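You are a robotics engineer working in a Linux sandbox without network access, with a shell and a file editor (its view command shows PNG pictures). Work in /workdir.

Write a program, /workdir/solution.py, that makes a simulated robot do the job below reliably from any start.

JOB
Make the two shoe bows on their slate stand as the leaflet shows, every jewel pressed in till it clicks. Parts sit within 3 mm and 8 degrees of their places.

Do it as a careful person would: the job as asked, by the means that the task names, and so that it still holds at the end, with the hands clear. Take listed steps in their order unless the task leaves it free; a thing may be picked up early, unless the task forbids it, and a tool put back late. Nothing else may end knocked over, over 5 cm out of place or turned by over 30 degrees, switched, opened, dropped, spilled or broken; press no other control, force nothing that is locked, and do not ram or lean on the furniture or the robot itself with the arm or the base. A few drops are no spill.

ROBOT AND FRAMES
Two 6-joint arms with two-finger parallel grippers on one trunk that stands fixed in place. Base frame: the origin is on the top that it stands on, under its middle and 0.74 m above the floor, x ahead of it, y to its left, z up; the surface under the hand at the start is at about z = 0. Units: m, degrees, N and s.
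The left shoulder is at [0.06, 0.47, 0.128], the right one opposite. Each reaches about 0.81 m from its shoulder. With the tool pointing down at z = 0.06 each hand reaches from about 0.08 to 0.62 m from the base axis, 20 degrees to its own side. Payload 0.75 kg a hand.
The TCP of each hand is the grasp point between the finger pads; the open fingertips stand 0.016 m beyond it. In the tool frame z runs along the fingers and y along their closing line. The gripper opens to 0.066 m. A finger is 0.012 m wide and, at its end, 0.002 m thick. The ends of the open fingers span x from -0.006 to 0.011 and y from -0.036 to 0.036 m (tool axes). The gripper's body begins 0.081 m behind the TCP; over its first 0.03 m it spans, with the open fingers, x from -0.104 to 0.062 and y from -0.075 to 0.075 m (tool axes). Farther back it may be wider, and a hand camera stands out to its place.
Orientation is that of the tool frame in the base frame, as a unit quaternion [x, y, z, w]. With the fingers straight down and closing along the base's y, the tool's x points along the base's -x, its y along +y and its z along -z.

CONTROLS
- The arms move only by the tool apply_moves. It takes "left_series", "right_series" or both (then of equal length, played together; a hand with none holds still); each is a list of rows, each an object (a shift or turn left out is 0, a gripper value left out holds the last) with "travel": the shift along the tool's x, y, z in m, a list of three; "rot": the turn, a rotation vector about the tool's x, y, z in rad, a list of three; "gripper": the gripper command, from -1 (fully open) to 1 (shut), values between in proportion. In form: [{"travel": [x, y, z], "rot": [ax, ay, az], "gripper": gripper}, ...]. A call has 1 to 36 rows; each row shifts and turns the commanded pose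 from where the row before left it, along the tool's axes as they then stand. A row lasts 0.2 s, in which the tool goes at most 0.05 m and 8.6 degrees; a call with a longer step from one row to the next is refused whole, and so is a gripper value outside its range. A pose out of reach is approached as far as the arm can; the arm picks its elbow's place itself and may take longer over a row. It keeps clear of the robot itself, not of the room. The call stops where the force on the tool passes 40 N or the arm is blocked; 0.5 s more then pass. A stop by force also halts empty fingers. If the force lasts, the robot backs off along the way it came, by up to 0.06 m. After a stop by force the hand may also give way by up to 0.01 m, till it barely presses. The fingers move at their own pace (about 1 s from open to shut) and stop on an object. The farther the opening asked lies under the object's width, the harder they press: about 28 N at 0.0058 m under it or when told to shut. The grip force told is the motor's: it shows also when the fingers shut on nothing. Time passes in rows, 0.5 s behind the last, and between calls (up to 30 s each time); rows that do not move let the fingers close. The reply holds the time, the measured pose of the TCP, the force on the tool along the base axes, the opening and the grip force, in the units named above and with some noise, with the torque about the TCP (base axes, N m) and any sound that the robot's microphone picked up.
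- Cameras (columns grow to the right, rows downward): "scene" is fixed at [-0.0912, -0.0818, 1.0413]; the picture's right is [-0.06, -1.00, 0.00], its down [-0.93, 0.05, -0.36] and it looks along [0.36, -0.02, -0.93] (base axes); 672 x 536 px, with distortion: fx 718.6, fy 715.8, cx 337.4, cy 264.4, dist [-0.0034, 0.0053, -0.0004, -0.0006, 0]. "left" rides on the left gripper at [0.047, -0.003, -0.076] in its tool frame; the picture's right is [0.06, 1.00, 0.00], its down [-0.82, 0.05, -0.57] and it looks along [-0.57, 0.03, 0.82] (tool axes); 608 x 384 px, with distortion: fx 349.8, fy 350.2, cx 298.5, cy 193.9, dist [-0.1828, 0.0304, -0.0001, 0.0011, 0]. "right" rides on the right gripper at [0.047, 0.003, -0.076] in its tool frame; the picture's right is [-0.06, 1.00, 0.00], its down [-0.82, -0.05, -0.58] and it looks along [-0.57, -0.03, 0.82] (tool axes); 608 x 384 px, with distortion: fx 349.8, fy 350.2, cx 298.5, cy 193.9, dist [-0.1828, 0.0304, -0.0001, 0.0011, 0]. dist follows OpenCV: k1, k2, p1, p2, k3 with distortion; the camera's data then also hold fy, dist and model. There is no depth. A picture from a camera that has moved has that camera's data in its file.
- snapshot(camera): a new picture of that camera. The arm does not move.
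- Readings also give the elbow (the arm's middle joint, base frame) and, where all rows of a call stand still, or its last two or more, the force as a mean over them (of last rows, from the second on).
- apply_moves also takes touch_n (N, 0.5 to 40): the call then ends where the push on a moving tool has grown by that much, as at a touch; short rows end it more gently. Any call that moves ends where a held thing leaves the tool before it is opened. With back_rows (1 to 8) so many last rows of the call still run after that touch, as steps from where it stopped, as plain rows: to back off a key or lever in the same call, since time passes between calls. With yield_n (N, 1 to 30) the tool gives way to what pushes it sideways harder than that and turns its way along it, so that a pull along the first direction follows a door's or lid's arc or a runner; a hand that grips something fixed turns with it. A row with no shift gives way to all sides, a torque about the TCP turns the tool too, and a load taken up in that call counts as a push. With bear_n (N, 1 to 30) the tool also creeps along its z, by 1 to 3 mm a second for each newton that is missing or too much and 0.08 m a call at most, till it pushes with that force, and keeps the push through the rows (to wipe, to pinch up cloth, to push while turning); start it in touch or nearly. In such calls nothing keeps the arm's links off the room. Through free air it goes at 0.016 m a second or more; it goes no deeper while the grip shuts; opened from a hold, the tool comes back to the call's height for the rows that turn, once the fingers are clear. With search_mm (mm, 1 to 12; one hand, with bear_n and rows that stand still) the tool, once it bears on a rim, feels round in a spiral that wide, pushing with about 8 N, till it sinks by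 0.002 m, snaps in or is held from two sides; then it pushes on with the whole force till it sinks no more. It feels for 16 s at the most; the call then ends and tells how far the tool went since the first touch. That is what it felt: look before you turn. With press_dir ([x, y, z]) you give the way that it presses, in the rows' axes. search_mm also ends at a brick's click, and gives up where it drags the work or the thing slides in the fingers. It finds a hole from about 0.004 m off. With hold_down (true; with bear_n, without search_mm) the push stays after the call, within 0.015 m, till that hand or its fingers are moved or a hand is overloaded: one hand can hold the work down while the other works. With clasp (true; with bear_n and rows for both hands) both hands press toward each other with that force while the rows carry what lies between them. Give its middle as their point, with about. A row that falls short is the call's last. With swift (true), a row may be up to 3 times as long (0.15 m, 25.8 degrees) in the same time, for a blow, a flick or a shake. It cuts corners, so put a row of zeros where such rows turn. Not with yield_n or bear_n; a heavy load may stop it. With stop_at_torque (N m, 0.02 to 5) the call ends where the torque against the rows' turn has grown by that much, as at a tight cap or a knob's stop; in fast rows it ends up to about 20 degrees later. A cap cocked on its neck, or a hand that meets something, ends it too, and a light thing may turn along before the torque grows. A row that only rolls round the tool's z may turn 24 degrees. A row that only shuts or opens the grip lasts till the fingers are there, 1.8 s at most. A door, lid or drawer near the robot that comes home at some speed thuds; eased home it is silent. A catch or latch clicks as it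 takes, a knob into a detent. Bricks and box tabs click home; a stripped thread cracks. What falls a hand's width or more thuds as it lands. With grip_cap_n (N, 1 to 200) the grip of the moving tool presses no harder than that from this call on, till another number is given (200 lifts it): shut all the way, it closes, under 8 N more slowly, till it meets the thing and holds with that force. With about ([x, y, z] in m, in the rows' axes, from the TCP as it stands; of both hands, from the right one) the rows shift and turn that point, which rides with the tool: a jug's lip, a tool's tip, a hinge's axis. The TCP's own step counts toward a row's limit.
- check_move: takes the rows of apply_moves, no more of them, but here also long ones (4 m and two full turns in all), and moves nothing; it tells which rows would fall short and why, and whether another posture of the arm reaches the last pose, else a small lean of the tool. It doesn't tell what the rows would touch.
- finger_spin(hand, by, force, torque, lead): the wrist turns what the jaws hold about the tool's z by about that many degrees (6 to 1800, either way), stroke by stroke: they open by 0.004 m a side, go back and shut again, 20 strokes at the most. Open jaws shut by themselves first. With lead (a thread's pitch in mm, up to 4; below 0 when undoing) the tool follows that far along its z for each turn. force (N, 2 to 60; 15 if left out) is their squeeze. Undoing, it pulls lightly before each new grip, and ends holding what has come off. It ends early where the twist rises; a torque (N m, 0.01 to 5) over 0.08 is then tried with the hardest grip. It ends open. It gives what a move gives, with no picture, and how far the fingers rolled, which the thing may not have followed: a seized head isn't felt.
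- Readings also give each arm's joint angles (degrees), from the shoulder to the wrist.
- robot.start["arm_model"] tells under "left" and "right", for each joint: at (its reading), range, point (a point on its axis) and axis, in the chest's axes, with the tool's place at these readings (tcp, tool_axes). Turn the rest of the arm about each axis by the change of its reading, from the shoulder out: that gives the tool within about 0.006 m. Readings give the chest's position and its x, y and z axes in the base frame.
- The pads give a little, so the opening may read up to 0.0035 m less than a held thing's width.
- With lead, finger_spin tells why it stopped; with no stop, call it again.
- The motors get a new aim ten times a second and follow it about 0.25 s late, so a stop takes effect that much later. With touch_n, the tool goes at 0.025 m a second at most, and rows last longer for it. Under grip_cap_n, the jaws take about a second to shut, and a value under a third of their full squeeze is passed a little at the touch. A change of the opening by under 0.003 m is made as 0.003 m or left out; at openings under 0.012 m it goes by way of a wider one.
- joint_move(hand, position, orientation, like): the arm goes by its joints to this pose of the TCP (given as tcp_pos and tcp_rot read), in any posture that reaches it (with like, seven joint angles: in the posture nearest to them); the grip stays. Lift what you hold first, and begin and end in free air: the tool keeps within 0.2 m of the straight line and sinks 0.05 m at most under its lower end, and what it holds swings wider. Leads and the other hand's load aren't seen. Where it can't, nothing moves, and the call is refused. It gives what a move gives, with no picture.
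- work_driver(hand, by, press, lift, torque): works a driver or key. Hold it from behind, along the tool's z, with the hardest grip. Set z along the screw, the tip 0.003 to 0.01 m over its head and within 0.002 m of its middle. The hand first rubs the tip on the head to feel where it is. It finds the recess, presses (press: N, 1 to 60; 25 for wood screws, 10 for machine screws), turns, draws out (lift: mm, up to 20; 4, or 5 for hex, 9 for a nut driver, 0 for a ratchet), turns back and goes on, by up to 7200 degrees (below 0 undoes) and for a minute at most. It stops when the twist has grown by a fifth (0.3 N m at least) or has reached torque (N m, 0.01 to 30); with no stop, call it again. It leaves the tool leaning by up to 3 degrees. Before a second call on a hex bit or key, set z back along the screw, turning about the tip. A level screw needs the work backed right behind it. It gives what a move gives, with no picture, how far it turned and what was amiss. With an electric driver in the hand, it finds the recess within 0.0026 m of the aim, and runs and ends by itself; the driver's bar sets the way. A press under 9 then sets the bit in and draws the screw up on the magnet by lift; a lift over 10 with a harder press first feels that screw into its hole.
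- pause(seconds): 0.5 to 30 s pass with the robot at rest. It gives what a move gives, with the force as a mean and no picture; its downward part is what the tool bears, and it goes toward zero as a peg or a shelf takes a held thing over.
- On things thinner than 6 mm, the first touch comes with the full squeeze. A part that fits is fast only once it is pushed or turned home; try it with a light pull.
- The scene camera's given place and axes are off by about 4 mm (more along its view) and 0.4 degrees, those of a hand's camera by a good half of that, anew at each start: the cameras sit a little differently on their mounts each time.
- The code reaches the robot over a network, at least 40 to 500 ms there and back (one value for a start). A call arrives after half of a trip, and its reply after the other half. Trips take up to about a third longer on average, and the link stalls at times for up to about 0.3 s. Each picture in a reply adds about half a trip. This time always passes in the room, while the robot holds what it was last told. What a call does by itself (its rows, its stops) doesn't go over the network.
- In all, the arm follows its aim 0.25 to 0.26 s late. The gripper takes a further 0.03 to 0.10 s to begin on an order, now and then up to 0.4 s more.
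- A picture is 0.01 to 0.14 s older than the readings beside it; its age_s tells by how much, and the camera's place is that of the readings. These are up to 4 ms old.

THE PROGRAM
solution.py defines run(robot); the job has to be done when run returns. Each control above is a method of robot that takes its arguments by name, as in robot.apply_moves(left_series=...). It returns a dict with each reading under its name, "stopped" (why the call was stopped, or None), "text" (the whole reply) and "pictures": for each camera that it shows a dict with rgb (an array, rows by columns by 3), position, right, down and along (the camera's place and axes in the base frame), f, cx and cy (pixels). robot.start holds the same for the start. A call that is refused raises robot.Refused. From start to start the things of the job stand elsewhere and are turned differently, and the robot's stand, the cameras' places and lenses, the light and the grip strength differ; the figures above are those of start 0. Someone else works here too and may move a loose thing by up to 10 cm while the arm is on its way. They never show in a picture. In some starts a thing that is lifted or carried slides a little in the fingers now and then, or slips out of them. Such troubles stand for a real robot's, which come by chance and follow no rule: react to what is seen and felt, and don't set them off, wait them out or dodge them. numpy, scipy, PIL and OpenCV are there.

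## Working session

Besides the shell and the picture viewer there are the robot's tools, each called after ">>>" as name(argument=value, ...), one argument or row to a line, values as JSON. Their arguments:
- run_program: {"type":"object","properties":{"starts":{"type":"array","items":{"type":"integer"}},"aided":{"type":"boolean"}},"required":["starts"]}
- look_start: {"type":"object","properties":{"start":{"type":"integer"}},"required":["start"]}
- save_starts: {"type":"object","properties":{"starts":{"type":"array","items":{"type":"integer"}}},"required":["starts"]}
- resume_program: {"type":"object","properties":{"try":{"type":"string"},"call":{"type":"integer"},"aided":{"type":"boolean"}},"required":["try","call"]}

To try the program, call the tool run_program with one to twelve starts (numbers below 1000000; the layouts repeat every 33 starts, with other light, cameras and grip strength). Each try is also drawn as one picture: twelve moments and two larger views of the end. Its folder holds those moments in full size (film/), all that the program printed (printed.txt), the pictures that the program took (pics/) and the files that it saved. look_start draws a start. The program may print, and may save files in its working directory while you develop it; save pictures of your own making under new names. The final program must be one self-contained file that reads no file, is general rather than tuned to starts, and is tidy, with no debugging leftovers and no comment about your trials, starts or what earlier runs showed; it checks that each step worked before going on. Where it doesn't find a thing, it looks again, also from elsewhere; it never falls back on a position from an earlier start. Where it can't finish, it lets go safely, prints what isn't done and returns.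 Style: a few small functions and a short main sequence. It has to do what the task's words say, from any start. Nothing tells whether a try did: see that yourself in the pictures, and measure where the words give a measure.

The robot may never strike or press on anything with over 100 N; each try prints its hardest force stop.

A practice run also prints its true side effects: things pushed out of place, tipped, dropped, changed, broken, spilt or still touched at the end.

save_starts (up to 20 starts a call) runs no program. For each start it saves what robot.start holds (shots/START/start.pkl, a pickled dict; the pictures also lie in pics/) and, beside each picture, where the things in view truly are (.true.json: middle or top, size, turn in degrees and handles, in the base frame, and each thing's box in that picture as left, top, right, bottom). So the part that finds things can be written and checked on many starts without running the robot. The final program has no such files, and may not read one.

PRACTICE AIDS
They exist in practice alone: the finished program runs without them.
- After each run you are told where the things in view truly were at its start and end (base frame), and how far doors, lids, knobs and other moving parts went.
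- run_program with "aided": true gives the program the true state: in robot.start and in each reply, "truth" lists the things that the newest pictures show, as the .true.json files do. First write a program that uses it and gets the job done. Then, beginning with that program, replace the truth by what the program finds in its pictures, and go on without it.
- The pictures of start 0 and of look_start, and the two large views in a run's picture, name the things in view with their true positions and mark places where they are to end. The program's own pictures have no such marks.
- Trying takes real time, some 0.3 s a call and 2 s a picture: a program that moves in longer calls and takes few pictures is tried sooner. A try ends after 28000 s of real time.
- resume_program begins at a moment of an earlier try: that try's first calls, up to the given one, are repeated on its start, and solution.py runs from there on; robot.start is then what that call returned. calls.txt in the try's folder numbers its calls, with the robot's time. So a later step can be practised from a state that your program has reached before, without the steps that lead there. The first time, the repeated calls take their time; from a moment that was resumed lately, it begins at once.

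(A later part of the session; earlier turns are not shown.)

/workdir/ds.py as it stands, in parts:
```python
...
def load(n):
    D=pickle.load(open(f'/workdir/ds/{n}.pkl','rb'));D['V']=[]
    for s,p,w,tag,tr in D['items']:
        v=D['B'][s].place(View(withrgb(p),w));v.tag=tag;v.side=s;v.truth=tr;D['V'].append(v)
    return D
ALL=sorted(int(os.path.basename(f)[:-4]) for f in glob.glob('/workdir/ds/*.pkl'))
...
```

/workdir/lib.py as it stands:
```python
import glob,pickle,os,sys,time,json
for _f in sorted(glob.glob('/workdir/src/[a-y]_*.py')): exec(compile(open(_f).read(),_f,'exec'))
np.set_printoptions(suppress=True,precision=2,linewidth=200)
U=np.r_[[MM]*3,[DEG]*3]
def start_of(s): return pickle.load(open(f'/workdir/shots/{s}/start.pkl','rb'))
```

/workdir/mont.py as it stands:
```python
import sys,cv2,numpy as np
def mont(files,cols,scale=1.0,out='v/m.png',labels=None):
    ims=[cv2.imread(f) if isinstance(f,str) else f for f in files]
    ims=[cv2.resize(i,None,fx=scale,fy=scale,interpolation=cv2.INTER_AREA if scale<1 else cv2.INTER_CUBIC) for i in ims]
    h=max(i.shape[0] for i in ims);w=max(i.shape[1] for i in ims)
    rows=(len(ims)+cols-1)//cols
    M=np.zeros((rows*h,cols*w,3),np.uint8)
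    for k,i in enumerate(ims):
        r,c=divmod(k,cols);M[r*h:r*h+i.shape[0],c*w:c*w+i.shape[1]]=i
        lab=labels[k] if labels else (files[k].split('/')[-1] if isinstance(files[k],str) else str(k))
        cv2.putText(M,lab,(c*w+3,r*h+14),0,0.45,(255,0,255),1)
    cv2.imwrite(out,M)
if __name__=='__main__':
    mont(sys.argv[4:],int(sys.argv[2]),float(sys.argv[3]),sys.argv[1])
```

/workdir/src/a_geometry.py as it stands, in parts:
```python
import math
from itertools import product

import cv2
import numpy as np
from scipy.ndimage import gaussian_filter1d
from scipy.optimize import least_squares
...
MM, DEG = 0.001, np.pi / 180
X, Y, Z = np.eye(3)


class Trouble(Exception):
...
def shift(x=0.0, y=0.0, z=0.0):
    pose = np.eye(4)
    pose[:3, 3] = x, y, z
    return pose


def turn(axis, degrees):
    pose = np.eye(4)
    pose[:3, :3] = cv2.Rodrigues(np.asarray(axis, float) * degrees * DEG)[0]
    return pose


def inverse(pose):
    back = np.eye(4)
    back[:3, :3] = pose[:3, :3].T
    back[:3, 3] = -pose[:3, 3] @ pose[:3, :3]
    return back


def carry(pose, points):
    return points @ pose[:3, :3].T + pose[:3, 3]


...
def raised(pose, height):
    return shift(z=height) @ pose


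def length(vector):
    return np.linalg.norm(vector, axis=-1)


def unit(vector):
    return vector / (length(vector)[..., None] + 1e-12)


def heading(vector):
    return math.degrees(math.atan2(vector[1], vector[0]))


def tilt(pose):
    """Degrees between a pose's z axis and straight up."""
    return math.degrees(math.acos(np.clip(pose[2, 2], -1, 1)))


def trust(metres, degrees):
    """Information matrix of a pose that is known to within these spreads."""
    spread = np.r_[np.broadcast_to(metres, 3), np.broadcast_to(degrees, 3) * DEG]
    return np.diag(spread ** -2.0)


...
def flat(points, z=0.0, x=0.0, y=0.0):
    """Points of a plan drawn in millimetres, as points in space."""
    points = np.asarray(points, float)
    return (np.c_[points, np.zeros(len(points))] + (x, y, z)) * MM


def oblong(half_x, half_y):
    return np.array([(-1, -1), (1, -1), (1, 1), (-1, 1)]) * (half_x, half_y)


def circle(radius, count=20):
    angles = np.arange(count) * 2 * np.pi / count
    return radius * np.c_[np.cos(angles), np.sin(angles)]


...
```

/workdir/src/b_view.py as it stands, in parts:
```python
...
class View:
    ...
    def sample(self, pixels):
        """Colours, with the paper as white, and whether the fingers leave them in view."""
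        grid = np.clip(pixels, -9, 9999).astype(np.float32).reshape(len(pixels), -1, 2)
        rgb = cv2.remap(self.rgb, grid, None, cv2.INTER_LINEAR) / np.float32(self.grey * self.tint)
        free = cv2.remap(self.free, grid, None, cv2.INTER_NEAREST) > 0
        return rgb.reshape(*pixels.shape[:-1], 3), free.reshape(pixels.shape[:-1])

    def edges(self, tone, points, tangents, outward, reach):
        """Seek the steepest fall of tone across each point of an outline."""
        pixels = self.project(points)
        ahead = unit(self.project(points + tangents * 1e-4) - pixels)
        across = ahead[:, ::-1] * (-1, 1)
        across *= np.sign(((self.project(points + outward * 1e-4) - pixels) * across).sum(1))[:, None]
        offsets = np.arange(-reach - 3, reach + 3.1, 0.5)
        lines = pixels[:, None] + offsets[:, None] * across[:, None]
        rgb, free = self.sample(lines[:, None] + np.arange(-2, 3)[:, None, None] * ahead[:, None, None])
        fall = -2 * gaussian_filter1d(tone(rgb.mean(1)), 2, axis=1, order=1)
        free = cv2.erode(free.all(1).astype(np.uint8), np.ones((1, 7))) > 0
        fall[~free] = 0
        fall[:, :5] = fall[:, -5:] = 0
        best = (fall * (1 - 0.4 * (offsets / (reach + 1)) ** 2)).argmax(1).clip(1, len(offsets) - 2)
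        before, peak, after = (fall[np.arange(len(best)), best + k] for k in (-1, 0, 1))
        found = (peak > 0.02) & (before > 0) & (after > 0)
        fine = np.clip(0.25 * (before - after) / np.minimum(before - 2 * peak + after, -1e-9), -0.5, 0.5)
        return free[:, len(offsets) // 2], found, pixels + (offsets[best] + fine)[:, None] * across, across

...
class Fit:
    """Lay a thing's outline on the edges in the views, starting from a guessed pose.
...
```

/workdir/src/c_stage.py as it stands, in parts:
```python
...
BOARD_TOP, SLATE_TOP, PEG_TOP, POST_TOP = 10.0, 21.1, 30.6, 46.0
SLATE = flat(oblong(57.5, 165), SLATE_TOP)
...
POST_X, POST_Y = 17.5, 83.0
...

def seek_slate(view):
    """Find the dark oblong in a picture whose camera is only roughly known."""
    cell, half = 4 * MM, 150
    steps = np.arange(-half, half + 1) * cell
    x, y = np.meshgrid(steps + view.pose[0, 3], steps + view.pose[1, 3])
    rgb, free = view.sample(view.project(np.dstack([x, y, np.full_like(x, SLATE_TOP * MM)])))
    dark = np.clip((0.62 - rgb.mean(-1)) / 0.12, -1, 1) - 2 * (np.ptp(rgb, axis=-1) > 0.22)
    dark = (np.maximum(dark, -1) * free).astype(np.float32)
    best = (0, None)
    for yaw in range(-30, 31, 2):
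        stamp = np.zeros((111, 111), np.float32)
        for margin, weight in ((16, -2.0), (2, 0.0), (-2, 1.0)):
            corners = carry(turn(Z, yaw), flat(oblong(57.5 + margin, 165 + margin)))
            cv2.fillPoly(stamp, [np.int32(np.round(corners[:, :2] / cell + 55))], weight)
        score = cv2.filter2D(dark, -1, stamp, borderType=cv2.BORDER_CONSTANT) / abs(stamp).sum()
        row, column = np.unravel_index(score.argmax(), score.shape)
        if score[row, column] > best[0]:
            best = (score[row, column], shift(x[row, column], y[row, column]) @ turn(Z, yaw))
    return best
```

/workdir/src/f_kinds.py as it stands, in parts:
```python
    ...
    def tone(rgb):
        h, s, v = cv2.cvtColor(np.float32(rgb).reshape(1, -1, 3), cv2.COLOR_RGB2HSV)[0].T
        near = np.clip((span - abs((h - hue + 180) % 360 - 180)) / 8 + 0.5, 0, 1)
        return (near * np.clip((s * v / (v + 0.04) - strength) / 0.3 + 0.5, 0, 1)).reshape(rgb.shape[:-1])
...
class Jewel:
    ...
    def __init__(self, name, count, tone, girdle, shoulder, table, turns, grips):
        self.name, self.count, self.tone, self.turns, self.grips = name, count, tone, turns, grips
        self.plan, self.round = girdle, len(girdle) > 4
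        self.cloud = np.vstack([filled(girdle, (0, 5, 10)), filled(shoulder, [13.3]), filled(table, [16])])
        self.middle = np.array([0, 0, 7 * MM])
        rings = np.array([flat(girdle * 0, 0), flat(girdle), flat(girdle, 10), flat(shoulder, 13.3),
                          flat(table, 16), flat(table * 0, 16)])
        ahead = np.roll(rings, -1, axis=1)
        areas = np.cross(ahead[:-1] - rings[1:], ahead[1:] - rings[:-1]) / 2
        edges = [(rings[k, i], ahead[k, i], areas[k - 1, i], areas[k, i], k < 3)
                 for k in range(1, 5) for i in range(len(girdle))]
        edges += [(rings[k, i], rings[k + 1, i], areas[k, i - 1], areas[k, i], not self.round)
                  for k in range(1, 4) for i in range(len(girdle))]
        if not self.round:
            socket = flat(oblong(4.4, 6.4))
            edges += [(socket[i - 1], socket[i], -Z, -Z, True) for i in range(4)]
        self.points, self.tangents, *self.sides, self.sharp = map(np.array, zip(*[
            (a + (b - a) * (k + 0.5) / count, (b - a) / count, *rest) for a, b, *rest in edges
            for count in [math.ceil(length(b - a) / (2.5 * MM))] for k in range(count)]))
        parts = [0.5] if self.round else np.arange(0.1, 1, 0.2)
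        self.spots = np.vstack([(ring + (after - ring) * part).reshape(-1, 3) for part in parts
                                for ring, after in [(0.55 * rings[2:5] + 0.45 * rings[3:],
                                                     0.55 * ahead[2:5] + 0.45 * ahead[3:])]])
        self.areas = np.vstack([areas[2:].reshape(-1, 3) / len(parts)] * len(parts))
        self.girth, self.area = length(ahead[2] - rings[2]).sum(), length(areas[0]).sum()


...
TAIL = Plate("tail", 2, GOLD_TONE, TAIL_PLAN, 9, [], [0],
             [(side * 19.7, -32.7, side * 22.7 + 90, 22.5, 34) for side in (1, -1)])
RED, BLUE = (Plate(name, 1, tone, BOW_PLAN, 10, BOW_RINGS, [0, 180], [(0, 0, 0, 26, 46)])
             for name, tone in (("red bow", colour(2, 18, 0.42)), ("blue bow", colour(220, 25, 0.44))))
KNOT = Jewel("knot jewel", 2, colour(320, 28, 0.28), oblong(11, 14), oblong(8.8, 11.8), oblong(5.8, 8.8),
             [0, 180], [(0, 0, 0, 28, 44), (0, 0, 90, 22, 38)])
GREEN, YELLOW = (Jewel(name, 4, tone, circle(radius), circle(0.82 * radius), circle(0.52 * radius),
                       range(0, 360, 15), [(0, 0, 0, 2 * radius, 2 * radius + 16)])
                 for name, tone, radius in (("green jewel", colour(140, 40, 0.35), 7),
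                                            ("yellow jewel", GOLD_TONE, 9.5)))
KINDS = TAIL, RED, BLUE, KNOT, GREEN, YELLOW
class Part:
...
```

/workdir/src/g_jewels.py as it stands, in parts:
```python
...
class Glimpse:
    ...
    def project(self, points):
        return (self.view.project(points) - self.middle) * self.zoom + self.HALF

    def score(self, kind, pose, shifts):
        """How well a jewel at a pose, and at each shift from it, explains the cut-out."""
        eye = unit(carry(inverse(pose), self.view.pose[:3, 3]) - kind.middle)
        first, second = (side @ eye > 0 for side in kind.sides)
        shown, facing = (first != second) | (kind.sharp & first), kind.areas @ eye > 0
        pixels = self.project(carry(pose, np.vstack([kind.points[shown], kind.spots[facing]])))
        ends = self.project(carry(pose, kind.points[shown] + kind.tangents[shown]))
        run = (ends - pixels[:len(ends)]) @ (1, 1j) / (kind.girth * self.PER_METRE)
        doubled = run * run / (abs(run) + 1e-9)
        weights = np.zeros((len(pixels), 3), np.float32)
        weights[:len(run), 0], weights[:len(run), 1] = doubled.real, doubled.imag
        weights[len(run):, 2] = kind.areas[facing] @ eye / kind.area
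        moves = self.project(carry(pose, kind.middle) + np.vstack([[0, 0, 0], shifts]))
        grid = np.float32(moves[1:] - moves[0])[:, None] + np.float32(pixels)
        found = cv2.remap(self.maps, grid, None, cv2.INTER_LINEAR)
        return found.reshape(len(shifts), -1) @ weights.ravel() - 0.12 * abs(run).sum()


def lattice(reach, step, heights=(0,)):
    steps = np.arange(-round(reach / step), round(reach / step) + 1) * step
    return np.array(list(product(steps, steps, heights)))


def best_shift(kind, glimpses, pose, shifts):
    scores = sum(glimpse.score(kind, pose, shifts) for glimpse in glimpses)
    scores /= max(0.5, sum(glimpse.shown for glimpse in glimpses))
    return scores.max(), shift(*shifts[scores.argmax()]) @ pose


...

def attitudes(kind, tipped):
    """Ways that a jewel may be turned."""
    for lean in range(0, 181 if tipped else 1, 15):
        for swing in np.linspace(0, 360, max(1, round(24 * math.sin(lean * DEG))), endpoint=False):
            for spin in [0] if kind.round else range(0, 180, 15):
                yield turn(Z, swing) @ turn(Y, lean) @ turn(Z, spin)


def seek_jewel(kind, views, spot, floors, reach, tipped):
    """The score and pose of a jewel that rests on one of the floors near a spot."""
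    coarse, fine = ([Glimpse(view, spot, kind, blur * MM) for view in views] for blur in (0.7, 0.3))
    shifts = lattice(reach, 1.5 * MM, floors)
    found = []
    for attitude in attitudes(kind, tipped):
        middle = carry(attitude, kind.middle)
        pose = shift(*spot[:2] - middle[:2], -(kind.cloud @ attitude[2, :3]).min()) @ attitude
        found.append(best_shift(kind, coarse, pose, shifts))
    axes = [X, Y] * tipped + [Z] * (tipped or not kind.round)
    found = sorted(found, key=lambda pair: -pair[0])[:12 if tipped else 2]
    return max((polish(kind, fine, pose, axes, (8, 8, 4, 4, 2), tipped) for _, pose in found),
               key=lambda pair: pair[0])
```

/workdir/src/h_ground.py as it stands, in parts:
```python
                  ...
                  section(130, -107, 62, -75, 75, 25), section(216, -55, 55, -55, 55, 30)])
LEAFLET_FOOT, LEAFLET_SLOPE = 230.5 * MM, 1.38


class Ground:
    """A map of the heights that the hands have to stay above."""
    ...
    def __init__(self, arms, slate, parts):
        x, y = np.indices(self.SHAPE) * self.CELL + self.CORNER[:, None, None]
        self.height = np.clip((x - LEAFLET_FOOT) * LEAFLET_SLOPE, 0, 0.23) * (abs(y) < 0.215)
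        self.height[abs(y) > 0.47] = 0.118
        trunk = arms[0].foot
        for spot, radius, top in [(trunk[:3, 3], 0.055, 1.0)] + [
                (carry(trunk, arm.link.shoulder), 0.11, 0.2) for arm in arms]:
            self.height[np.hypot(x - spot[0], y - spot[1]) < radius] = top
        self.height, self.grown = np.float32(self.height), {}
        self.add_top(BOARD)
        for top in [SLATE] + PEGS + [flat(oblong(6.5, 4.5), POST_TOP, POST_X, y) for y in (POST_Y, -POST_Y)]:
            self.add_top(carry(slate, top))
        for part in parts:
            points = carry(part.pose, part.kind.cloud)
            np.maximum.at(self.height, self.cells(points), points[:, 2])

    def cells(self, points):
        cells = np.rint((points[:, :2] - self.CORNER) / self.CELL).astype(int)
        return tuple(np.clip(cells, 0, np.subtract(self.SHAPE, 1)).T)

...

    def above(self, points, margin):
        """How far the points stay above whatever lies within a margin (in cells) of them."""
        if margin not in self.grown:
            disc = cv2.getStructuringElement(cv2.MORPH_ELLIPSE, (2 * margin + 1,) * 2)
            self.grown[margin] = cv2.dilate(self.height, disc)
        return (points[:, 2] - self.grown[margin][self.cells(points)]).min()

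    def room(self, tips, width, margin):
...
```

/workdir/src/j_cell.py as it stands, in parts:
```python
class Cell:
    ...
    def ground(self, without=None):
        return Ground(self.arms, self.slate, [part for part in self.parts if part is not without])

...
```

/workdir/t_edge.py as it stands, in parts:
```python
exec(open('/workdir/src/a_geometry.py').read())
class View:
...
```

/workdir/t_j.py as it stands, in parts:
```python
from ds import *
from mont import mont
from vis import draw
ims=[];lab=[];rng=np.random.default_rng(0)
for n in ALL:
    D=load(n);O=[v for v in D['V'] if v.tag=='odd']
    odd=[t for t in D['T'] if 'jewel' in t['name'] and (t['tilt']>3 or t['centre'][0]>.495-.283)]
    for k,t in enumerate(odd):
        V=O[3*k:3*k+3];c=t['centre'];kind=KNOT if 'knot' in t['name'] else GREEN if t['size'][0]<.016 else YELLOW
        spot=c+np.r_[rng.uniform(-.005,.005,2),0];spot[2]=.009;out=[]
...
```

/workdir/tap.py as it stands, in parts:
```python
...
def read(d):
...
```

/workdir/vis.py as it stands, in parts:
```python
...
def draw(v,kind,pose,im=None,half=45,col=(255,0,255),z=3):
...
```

View /workdir/v/m.png

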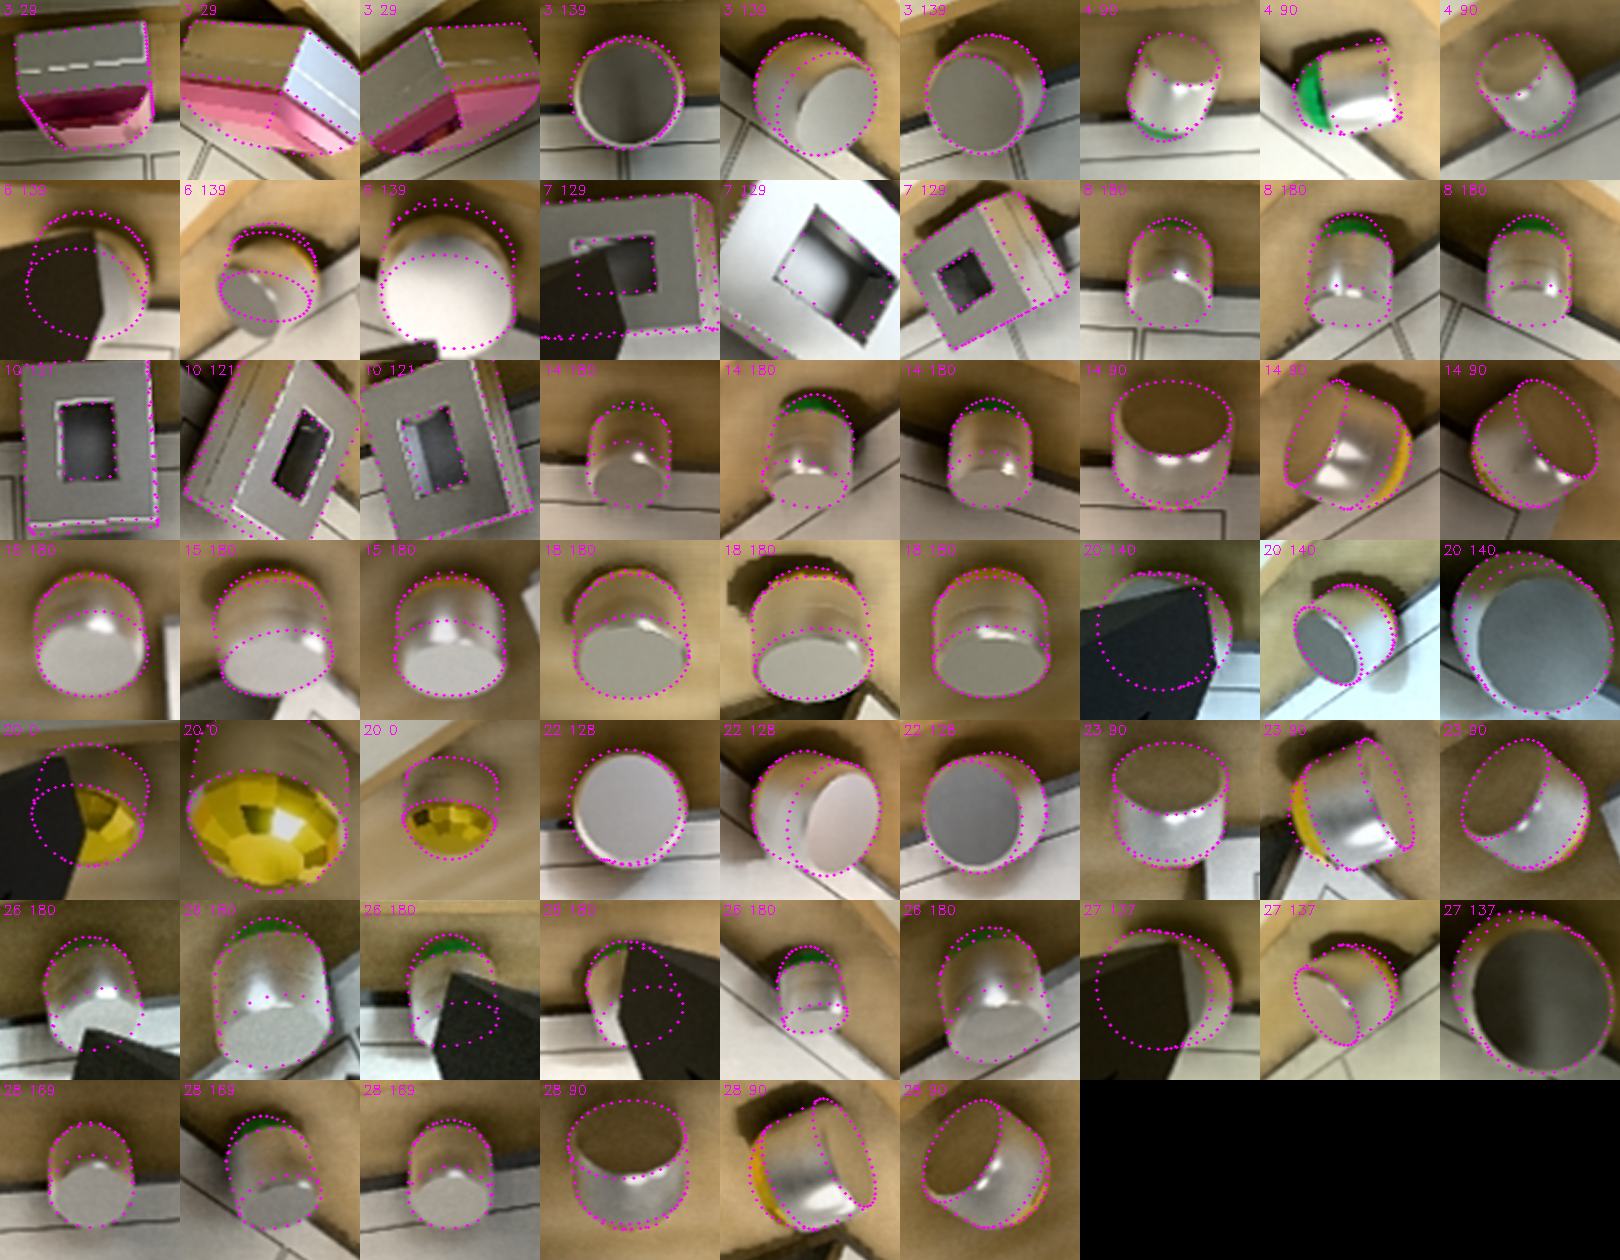

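```bash
cd /workdir; python3 - <<'E'
p='src/f_kinds.py';s=open(p).read()
s=s.replace("""        rings = np.array([flat(girdle * 0, 0), flat(girdle), flat(girdle, 10), flat(shoulder, 13.3),
                          flat(table, 16), flat(table * 0, 16)])""","""        fillet = 1.0 if self.round else 0.3
        rings = np.array([flat(girdle * 0, 0), flat(girdle - fillet * unit(girdle)), flat(girdle, fillet),
                          flat(girdle, 10), flat(shoulder, 13.3), flat(table, 16), flat(table * 0, 16)])""")
s=s.replace("areas[k, i], k < 3)\n                 for k in range(1, 5)","areas[k, i], k in (1, 3))\n                 for k in range(1, 6)")
s=s.replace("for k in range(1, 4) for i in range(len(girdle))]","for k in range(2, 5) for i in range(len(girdle))]")
a=s.index("        parts = [0.5] if");b=s.index("        self.girth")
s=s[:a]+"""        parts = [0.5] if self.round else np.arange(0.1, 1, 0.2)
        belts = 0.55 * rings[3:6] + 0.45 * rings[4:]
        self.spots = np.vstack([belts + (np.roll(belts, -1, axis=1) - belts) * part
                                for part in parts]).reshape(-1, 3)
        self.areas = np.tile(areas[3:].reshape(-1, 3), (len(parts), 1)) / len(parts)
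"""+s[b:]
s=s.replace("length(ahead[2] - rings[2]).sum(), length(areas[0]).sum()","length(ahead[3] - rings[3]).sum(), areas[3:, :, 2].sum()")
open(p,'w').write(s)
p='src/g_jewels.py';s=open(p).read()
a=s.index("def best_shift");b=s.index("def attitudes")
s=s[:a]+'''def lowest(kind, pose):
    return (kind.cloud @ pose[2, :3]).min() + pose[2, 3]


def best_shift(kind, glimpses, pose, shifts, floor):
    scores = sum(glimpse.score(kind, pose, shifts) for glimpse in glimpses)
    scores /= max(0.5, sum(glimpse.shown for glimpse in glimpses))
    scores -= 0.1 * np.maximum(0, (floor - lowest(kind, pose) - shifts[:, 2]) / MM - 1)
    return scores.max(), shift(*shifts[scores.argmax()]) @ pose


def polish(kind, glimpses, pose, axes, rise, floor):
    """Climb to the best pose nearby, turning about these axes by less and less."""
    for angle in (8, 8, 4, 4, 2):
        step = angle / 12 * MM
        shifts = lattice(2 * step, step, (0, step, -step) if rise else (0,))
        for axis in axes or [Z]:
            pivot = shift(*carry(pose, kind.middle))
            turned = [pivot @ turn(axis, way) @ inverse(pivot) @ pose
                      for way in ((0, angle, -angle) if axes else (0,))]
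            score, pose = max((best_shift(kind, glimpses, pose, shifts, floor) for pose in turned), key=first)
    return score, pose


'''+s[b:]
s=s.replace("-(kind.cloud @ attitude[2, :3]).min()) @ attitude","-lowest(kind, attitude)) @ attitude").replace("coarse, pose, shifts))","coarse, pose, shifts, min(floors)))")
s=s.replace("""    found = sorted(found, key=lambda pair: -pair[0])[:12 if tipped else 2]
    return max((polish(kind, fine, pose, axes, (8, 8, 4, 4, 2), tipped) for _, pose in found),
               key=lambda pair: pair[0])""","""    found = sorted(found, key=first)[-12 if tipped else -2:]
    return max((polish(kind, fine, pose, axes, tipped, min(floors)) for _, pose in found), key=first)""")
s=s.replace("first, second = (side @ eye > 0 for side in kind.sides)","one, other = (side @ eye > 0 for side in kind.sides)").replace("(first != second) | (kind.sharp & first)","(one != other) | (kind.sharp & one)")
open(p,'w').write(s)
p='src/a_geometry.py';s=open(p).read()
s=s.replace("from itertools import product\n","from itertools import product\nfrom operator import itemgetter\n").replace("X, Y, Z = np.eye(3)\n","X, Y, Z = np.eye(3)\nfirst = itemgetter(0)\n")
s=s.replace("import gaussian_filter1d","import gaussian_filter1d, maximum_filter, median_filter")
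open(p,'w').write(s)
p='src/b_view.py';s=open(p).read()
s=s.replace('''    def edges(self,''','''    def hide(self, points, margin):
        """Leave these points and a margin round them out of all that is sought in this view."""
        pixels = np.int32(self.project(points))
        pixels = pixels[((pixels >= 0) & (pixels < self.SIZE)).all(1)]
        if len(pixels):
            gap = np.ones_like(self.free)
            gap[pixels[:, 1], pixels[:, 0]] = 0
            radius = margin * self.focal / length(points.mean(0) - self.pose[:3, 3])
            self.free = self.free & (cv2.distanceTransform(gap, cv2.DIST_L2, 3) > radius)

    def edges(self,''')
open(p,'w').write(s)
p='src/c_stage.py';s=open(p).read()
s=s.replace("PEGS = ","POSTS = [flat(oblong(6.5, 4.5), POST_TOP, POST_X, y) for y in (POST_Y, -POST_Y)]\nLEAFLET_FOOT, LEAFLET_HALF, LEAFLET_SLOPE = 230.5 * MM, 235 * MM, 1.38\nPEGS = ")
a=s.index("def seek_slate")
s=s[:a]+'''def best_stamp(image, plan, cell, margins, yaws):
    """Score, row, column and yaw at which an outline best covers what is bright in an image."""
    half = int(length(plan).max() * MM / cell) + margins[-1] + 1
    best = (-1, 0, 0, 0)
    for yaw in yaws:
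        stamp = np.zeros((2 * half + 1,) * 2, np.uint8)
        corners = carry(turn(Z, yaw), flat(plan))[:, 1::-1] / cell + half
        cv2.fillPoly(stamp, [np.int32(corners * 16)], 1, shift=4)
        near, far = (cv2.dilate(stamp, np.ones((2 * margin + 1,) * 2)) for margin in margins)
        kernel = np.float32(stamp / stamp.sum() - (far - near) / (far - near).sum())
        score = cv2.filter2D(np.float32(image), -1, kernel, borderType=cv2.BORDER_CONSTANT)
        best = max(best, (score.max(), *np.unravel_index(score.argmax(), score.shape), yaw))
    return best


def seek_slate(view):
    """Find the dark oblong in a picture whose camera is only roughly known."""
    steps = np.arange(-150, 151) * 4 * MM
    x, y = np.meshgrid(steps + view.pose[0, 3], steps + view.pose[1, 3], indexing="ij")
    rgb, free = view.sample(view.project(np.dstack([x, y, np.full_like(x, SLATE_TOP * MM)])))
    dark = np.clip((0.62 - rgb.mean(-1)) / 0.12, -1, 1) - 2 * (np.ptp(rgb, axis=-1) > 0.22)
    score, row, column, yaw = best_stamp(np.maximum(dark, -1) * free, SLATE[:, :2] / MM, 4 * MM, (0, 4),
                                         range(-40, 41, 2))
    return score / 2, shift(x[row, column], y[row, column]) @ turn(Z, yaw)


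'''
open(p,'w').write(s)
p='src/h_ground.py';s=open(p).read()
s=s.replace("LEAFLET_FOOT, LEAFLET_SLOPE = 230.5 * MM, 1.38\n","").replace("abs(y) < 0.215","abs(y) < LEAFLET_HALF").replace("[flat(oblong(6.5, 4.5), POST_TOP, POST_X, y) for y in (POST_Y, -POST_Y)]","POSTS")
open(p,'w').write(s)
E
cat > src/i_find.py <<'E'
# --------------------------------------------------------- finding the parts

class Plan:
    """The views laid flat on the table and blended, without the leaflet and the robot."""

    CELL = 2 * MM

    def __init__(self, views, ground, z):
        x, y = np.meshgrid(np.arange(-0.28, 0.34, self.CELL), np.arange(-0.52, 0.52, self.CELL), indexing="ij")
        self.points, self.layers = np.dstack([x, y, np.full_like(x, z)]), []
        self.open = ground.heights(self.points.reshape(-1, 3), 2).reshape(x.shape) < 0.15
        behind = (x - LEAFLET_FOOT) * LEAFLET_SLOPE - z
        for view in views:
            eye = view.pose[:3, 3]
            before = eye[2] - (eye[0] - LEAFLET_FOOT) * LEAFLET_SLOPE
            crossing = eye[1] + (y - eye[1]) * before / np.maximum(before + behind, 1e-3)
            printed = (behind > 8 * MM) & (abs(crossing) < LEAFLET_HALF)
            steep = (eye[2] - z) / length(self.points - eye)
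            self.layers.append((view, np.float32(view.project(self.points)),
                                np.float32(steep ** 6 / (eye[2] - z) ** 2 * ~printed)))

    def blend(self, tone):
        total, weights = 0, 0.05
        for view, pixels, weight in self.layers:
            rgb, free = view.sample(pixels)
            total, weights = total + tone(rgb) * weight * free, weights + weight * free
        return np.float32(total / weights * self.open)

    def peaks(self, image, least):
        """The spots where an image is brightest, the best first."""
        image = cv2.GaussianBlur(image, (0, 0), 1.7)
        top = (image == maximum_filter(image, 9)) & (image > least)
        return self.points[top][np.argsort(-image[top])]


def oddness(rgb):
    """What stands out from the stage, whose edges run along the rows of a plan."""
    r, g, b = np.moveaxis(np.log(rgb + 0.1), -1, 0)
    bands = [np.uint8(np.clip(128 + 90 * band, 0, 255)) for band in ((r + g + b) / 9, b - r, g - r)]
    return np.minimum(length(np.dstack([band / 90 - median_filter(band, (1, 31)) / 90 for band in bands])), 0.3)


def nearest_views(views, spot, count):
    """The views that show a spot best."""
    def clearness(view):
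        ray = view.pose[:3, 3] - spot
        return view.sample(view.project(spot + flat(circle(8, 8))))[1].mean() ** 2 * ray[2] / (ray @ ray)
    return [view for view in sorted(views, key=clearness)[-count:] if clearness(view) > 0]


def find_plate(kind, plan, views, ground):
    score, row, column, yaw = best_stamp(plan.blend(kind.tone), kind.plan, plan.CELL, (1, 4),
                                         range(0, 360 // len(kind.turns), 6))
    if score < 0.3:
        return None
    pose = shift(*plan.points[row, column, :2]) @ turn(Z, yaw)
    pose = raised(pose, np.percentile(ground.heights(carry(pose, kind.cloud), 0), 60))
    fit = Fit(kind.outline, nearest_views(views, pose[:3, 3], 5), pose, trust(5 * MM, 6), (9, 6, 4, 3),
              carry(pose, kind.middle))
    return Part(kind, fit.pose) if fit.share > 0.4 else None


def floors_near(spot, ground):
    return np.unique(ground.heights(spot + lattice(9 * MM, 3 * MM), 0).round(3))[:3]


E
python3 - <<'E'
p='/workdir/src/h_ground.py';s=open(p).read()
s=s.replace('''    def above(self, points, margin):
        """How far the points stay above whatever lies within a margin (in cells) of them."""''','''    def heights(self, points, margin):
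        """The height of whatever lies within a margin (in cells) of the points.\"\"\"''')
s=s.replace('''        return (points[:, 2] - self.grown[margin][self.cells(points)]).min()
''','''        return self.grown[margin][self.cells(points)]

    def above(self, points, margin):
        return (points[:, 2] - self.heights(points, margin)).min()
''')
open(p,'w').write(s)
E
python3 t_j.py | cut -c1-70; python3 t_cal4.py | cut -c1-14,62-130 | paste - - ; cat > t_f.py <<'E'
from ds import *
def tkind(t): return KNOT if 'knot' in t['name'] else (GREEN if t['size'][0]<.016 else YELLOW) if 'round' in t['name'] else TAIL if 'tail' in t['name'] else (BLUE if t['centre'][1]>0 else RED) if 'glitter' in t['name'] else None
for n in ALL:
    D=load(n);V=[v for v in D['V'] if v.tag!='odd'];t0=time.time();G=Ground(list(D['B'].values()),np.eye(4),[]);pl=Plan(V,G,.02);out=[];parts=[]
    def add(p):
        parts.append(p)
        for v in V: v.hide(carry(p.pose,p.kind.cloud),3*MM)
    def near(kind,c): return min([t for t in D['T'] if tkind(t) is kind],key=lambda t:length(t['centre']-c))
    for kind in KINDS[:3]:
        for _ in range(kind.count):
            p=find_plate(kind,pl,V,G)
            if p is None: out.append('MISS '+kind.name);continue
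            c=carry(p.pose,np.array([0,-.0235*(kind is TAIL),kind.thickness/2+.001*(kind is not TAIL)]));t=near(kind,c);add(p)
            out.append('%s%s y%.0f t%.0f/%d'%(kind.name[0],((c-t['centre'])/MM).round().astype(int),(heading(p.pose[:,0])-t['yaw']+90)%180-90,tilt(p.pose),t['tilt']))
    print(n,*out,'%.1fs'%(time.time()-t0));out=[]
    for kind in KINDS[3:]:
        for sp in pl.peaks(pl.blend(kind.tone),.25)[:kind.count+2]:
            s,pose=seek_jewel(kind,nearest_views(V,sp,3),sp,floors_near(sp,G),7.5*MM,False);c=carry(pose,Z*.008);t=near(kind,c)
            out.append('%s%.2f:%.0f%s'%(kind.name[0],s,length(c-t['centre'])/MM,'/T%d'%t['tilt'] if t['tilt'] else ''))
            if s>.9: add(Part(kind,pose))
    print('   ',*out,'%.1fs'%(time.time()-t0))
E
python3 t_f.py
```

```text
3 k 29 30 4 [-0.3  -0.1   0.59] ['k 1.05', 'g 0.45', 'y 0.63'] false 0
3 y 139 140 6 [ 0.22  0.39 -0.33] ['g 0.55', 'y 1.25'] false 0.11 0.6s
4 g 90 89 -19 [-0.09 -0.69 -0.7 ] ['g 1.02', 'y 0.31'] false 0.06 0.5s
6 y 139 136 -4 [ 1.09 -0.42 -0.83] ['g 0.51', 'y 0.95'] false 0.13 0.5
7 k 129 128 1 [ 0.39  0.19 -0.77] ['k 1.51', 'g 0.45', 'y 0.42'] false
8 g 180 179 165 [ 0.14 -0.3  -0.22] ['g 0.82', 'y 0.56'] false 0.04 0.
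10 k 121 121 2 [-0.4  -0.13 -0.84] ['k 1.58', 'g 0.31', 'y 0.30'] fals
14 g 180 176 -18 [ 0.03 -0.27 -0.66] ['g 0.81', 'y 0.54'] false 0.13 0
14 y 90 89 2 [ 1.3  -0.72  0.02] ['g 0.49', 'y 0.88'] false 0.01 0.6s 
15 y 180 169 13 [0.18 1.6  0.22] ['g 0.67', 'y 1.23'] false 0.15 0.6s 
18 y 180 173 -8 [ 0.07  0.56 -0.05] ['g 0.44', 'y 1.19'] false 0.22 0.
20 y 140 139 -8 [ 0.02 -0.96  0.06] ['g 0.50', 'y 1.27'] false 0.13 0.
20 y 0 2 31 [-0.31  0.53  0.75] ['g 1.06', 'y 1.49'] false 0.14 0.6s [
22 y 128 130 3 [-0.6   0.68  0.  ] ['g 0.73', 'y 1.45'] false 0.16 0.6
23 y 90 90 -4 [0.19 0.27 0.05] ['g 0.46', 'y 0.95'] false 0.18 0.6s [n
26 g 180 177 160 [ 0.01 -0.93 -0.72] ['g 1.13', 'y 0.61'] false 0.33 0
26 g 180 177 140 [-0.52 -0.08 -0.22] ['g 0.86', 'y 0.48'] false 0.21 0
27 y 137 137 0 [ 0.6  -0.07 -0.84] ['g 0.65', 'y 1.17'] false 0.12 0.6
28 g 169 166 -14 [ 0.1   0.67 -0.69] ['g 1.17', 'y 0.58'] false 0.12 0
28 y 90 89 -4 [-0.16 -0.16  0.52] ['g 0.48', 'y 1.07'] false 0.14 0.6s
14 r ......... [0.8 0.3 0.5 0.4 0.6 0.4 0.2 0.9 0.2] 2.5	14 l ......... [1.2 0.9 0.2 0.2 0.1 0.7 0.4 0.9 0.2] 1.8
22 r ........X [0.2 0.4 0.3 1.3 1.9 1.  2.1 0.1 0.2] 2.1	22 l ........X [0.5 0.3 0.4 0.2 0.4 0.1 0.4 0.3 0.3] 3.2
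3 r ......... [0.3 0.3 0.7 0.3 0.2 0.2 0.5 0.8 0.3] 2.0	3 l ........X [0.4 0.6 0.6 0.4 0.3 0.6 0.1 0.9 0.3] 1.4
10 r ........X [0.3 0.6 0.6 0.2 0.  0.4 0.4 0.9 0.6] 1.3	10 l ......... [1.3 0.7 0.6 0.2 0.3 0.6 0.2 0.9 0.2] 2.2
15 r ........X [0.6 0.5 0.8 1.4 2.  1.1 1.9 0.4 0.2] 1.3	15 l ........X [1.1 0.3 0.4 0.8 0.4 0.6 0.3 0.2 0.2] 1.8
18 r ......... [0.2 0.3 0.8 0.3 0.1 0.3 0.5 0.6 0.2] 1.6	18 l ........X [0.2 0.3 0.5 0.2 0.2 0.7 0.4 0.9 0.6] 1.9
20 r ......... [0.3 0.4 0.9 0.5 0.2 0.4 0.7 1.  0.1] 1.9	20 l ......... [0.2 0.5 0.5 0.4 0.2 0.3 0.3 1.  0.2] 1.9
23 r ......... [0.3 0.3 0.5 0.4 0.2 0.2 0.4 0.9 0. ] 0.9	23 l ......... [0.2 0.2 0.2 0.6 0.1 0.2 0.7 0.1 0.3] 1.5
26 r ......... [0.4 0.3 0.5 0.7 0.2 0.3 0.5 0.1 0. ] 2.2	26 l ........X [0.2 0.1 0.4 0.4 0.1 0.1 0.6 0.2 0.1] 2.0
27 r ......... [0.4 0.2 0.4 0.3 0.2 0.2 0.2 0.7 0.2] 1.6	27 l ........X [0.2 0.3 1.2 0.7 0.1 0.3 0.3 0.2 0.4] 1.6
28 r ......... [0.3 0.3 0.7 0.6 0.2 0.2 0.5 0.6 0.1] 1.5	28 l ........X [0.4 0.4 0.4 0.3 0.3 0.4 0.1 1.  0.3] 1.8
4 r ........X [0.3 0.2 0.2 0.6 0.1 0.3 0.3 0.9 0.5] 1.8	4 l ......... [0.4 0.6 0.3 0.3 0.2 0.7 0.4 1.1 0.2] 1.5
6 r ......... [0.2 0.4 0.8 0.3 0.1 0.1 0.2 0.7 0.2] 1.6	6 l ........X [0.4 0.3 1.  0.5 0.1 0.2 0.4 0.9 0.7] 1.7
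7 r ........X [0.1 0.1 0.6 0.5 0.1 0.3 0.2 0.7 0.3] 2.0	7 l ........X [0.3 0.7 0.4 0.5 0.2 0.4 0.2 0.9 0.4] 1.7
8 r ........X [0.4 0.3 0.7 0.4 0.4 0.2 0.3 0.9 0.6] 1.6	8 l ......... [0.7 0.4 0.4 0.3 0.4 0.3 0.3 1.1 0.3] 2.3
3 t[ 0  2 -1] y-1 t3/0 t[ 0 -1 -1] y1 t3/0 r[ 0  0 -1] y1 t4/0 b[ 0  0 -1] y-0 t7/0 1.6s
    k1.54:0 k0.34:6/T29 g1.77:1 g1.93:0 g1.59:0 g1.67:0 y1.49:1 y1.67:1 y1.64:0 y0.03:207 y0.15:221 y0.23:257 2.5s
4 t[-1  0 -1] y-0 t12/12 t[-1  0  0] y-1 t11/9 r[0 0 0] y-0 t6/0 b[-1  0  0] y-0 t6/0 1.7s
    k1.48:0 k1.46:1 g1.82:0 g1.39:0 g1.54:0 y1.51:0 y1.52:0 y1.59:1 y1.47:1 y-0.48:319 2.5s
6 t[-1  0 -1] y0 t11/11 t[-2  0  0] y0 t2/0 r[ 0  0 -1] y-0 t6/0 b[-1 -1  1] y-0 t6/0 1.6s
    k1.53:0 k1.81:1 g1.74:1 g1.75:1 g1.70:0 g1.55:0 y1.48:0 y1.48:0 y1.34:1 y0.05:215 y0.16:250 y-0.35:375 2.4s
7 t[-2  0  0] y-1 t3/0 t[ 1 -1 -1] y-0 t4/0 r[ 0  0 -1] y1 t4/0 b[0 0 0] y0 t8/0 1.5s
    k1.37:0 g1.66:0 g1.53:0 g1.77:0 g1.46:1 y1.78:0 y1.60:0 y1.69:0 y1.46:0 y-0.32:297 y-0.53:246 2.3s
8 t[-1 -1 -1] y0 t2/0 t[ 0  1 -2] y-1 t3/0 r[ 0  0 -1] y1 t4/0 b[0 0 0] y0 t5/0 1.6s
    k1.38:0 k1.57:0 g1.75:1 g1.78:1 g1.69:0 y1.66:0 y1.59:1 y1.82:0 y1.40:0 y-0.17:271 y-0.09:283 2.5s
10 t[-1  0 -1] y0 t3/0 t[-2  1 -4] y1 t8/0 r[0 0 0] y-0 t5/0 b[ 0  0 -1] y-0 t8/0 1.6s
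    k1.73:0 g1.75:0 g1.65:0 g1.56:0 g1.59:1 y1.64:1 y1.47:1 y1.44:1 y1.68:1 y-0.34:404 y-0.35:326 2.5s
14 t[-1  0 -1] y0 t3/0 t[ 0  0 -2] y-2 t3/0 r[ 0 -1 -2] y1 t7/0 b[0 0 0] y-0 t6/0 1.7s
    k1.65:0 k1.53:1 g1.79:0 g1.64:1 g1.49:1 y1.86:0 y1.82:0 y1.61:0 y-0.04:246 y-0.03:263 y-0.31:183 2.5s
15 t[ 0  0 -2] y-1 t4/0 t[-1  0 -2] y1 t1/0 r[ 0  0 -1] y-0 t8/0 b[ 0  0 -1] y0 t6/0 1.6s
    k1.44:1 k1.57:2 g1.42:2 g1.74:0 g1.39:1 g1.44:1 y1.56:1 y1.47:0 y1.08:1 y-0.34:397 y-0.42:461 y0.08:454 2.5s
18 t[ 0  0 -1] y-0 t2/0 t[ 0  2 -2] y-0 t3/0 r[0 0 0] y-0 t5/0 b[ 0  0 -1] y-0 t7/0 1.6s
    k1.52:1 k1.38:1 g1.91:1 g1.79:1 g1.61:0 g1.79:0 y1.53:0 y1.74:1 y1.45:0 y-0.40:300/T180 y-0.65:168/T180 y-0.35:451 2.5s
20 t[ 1  0 -2] y1 t15/15 t[-1 -1 -1] y0 t11/10 r[0 0 0] y0 t7/0 b[0 0 0] y0 t6/0 1.6s
    k1.47:1 k1.48:0 g1.71:0 g1.75:1 g1.63:0 g1.73:1 y1.55:0 y1.45:0 y1.44:1 y-0.56:289 y-0.35:436 y-0.38:304 2.4s
22 t[ 0  1 -1] y-1 t2/0 t[-1  0  0] y-0 t2/0 r[0 0 0] y-0 t5/0 b[ 0  0 -1] y-0 t6/0 1.6s
    k1.49:1 k1.53:1 g1.61:1 g1.33:1 g1.65:0 g1.45:2 y1.58:1 y1.41:1 y1.14:1 y-0.10:333 y-0.37:489 y-0.47:455 2.4s
23 t[ 1  1 -6] y1 t2/13 t[ 0 -2 -2] y0 t1/0 r[ 0  0 -1] y-0 t2/0 b[ 0  0 -1] y0 t6/0 1.6s
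    k1.67:0 k1.50:0 g1.66:1 g1.68:0 g1.55:0 g1.62:0 y1.75:0 y1.30:1 y1.34:1 y0.12:261 y-0.25:145/T90 2.5s
26 t[ 1  0 -1] y-1 t3/0 t[ 0 -1 -2] y-1 t10/11 r[0 0 0] y-0 t2/0 b[ 0  0 -1] y1 t6/0 1.6s
    k1.71:1 k1.58:1 g1.76:0 g1.91:0 y1.54:1 y1.68:0 y1.78:0 y1.53:0 y-0.15:248 y-0.34:333 2.5s
27 t[-1  0 -2] y-1 t5/0 t[ 0  0 -1] y-0 t11/9 r[ 0  0 -1] y0 t6/0 b[0 0 0] y-0 t5/0 1.6s
    k1.65:0 k1.48:0 g1.88:0 g1.83:0 g1.70:0 g1.80:0 y1.51:1 y1.56:1 y1.65:1 y-0.27:282 y-0.22:303 y-0.34:479 2.5s
28 t[ 0  1 -1] y0 t16/15 t[ 0  0 -1] y-0 t11/10 r[-1  0 -1] y-0 t2/0 b[ 0  0 -1] y0 t4/0 1.6s
    k1.63:0 k1.55:1 g1.64:1 g1.90:0 g1.75:0 y1.68:1 y1.61:1 y1.75:0 y-0.29:289/T90 y-0.34:366 y-0.47:165/T90 2.5s
```

```bash
cd /workdir; cat > t_x.py <<'E'
from ds import *
from vis import draw
from mont import mont
ims=[]
for n in (3,7,15):
    D=load(n);V=[v for v in D['V'] if v.tag!='odd']
    for t in D['T']:
        if 'glitter' in t['name']:
            kind=BLUE if t['centre'][1]>0 else RED;pose=shift(*t['centre'][:2],.01)@turn(Z,t['yaw']);W=nearest_views(V,pose[:3,3],4)
            f=Fit(kind.outline,W,pose,trust((2*MM,2*MM,.1*MM),(.1,.1,3)),(4,3),pose[:3,3]);print(n,t['foot_top_z'],f.share)
            for v in W[-2:]: ims.append(draw(v,kind,f.pose,half=100,z=2.2,col=(0,255,0)))
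mont(ims,4,1,'v/m.png')
E
python3 t_x.py
```

```text
3 [0.01, 0.022] 0.6687306501547987
3 [0.01, 0.022] 0.5501379944802208
7 [0.01, 0.022] 0.610223642172524
7 [0.01, 0.022] 0.55
15 [0.01, 0.022] 0.4625105307497894
15 [0.01, 0.022] 0.5558035714285714
```

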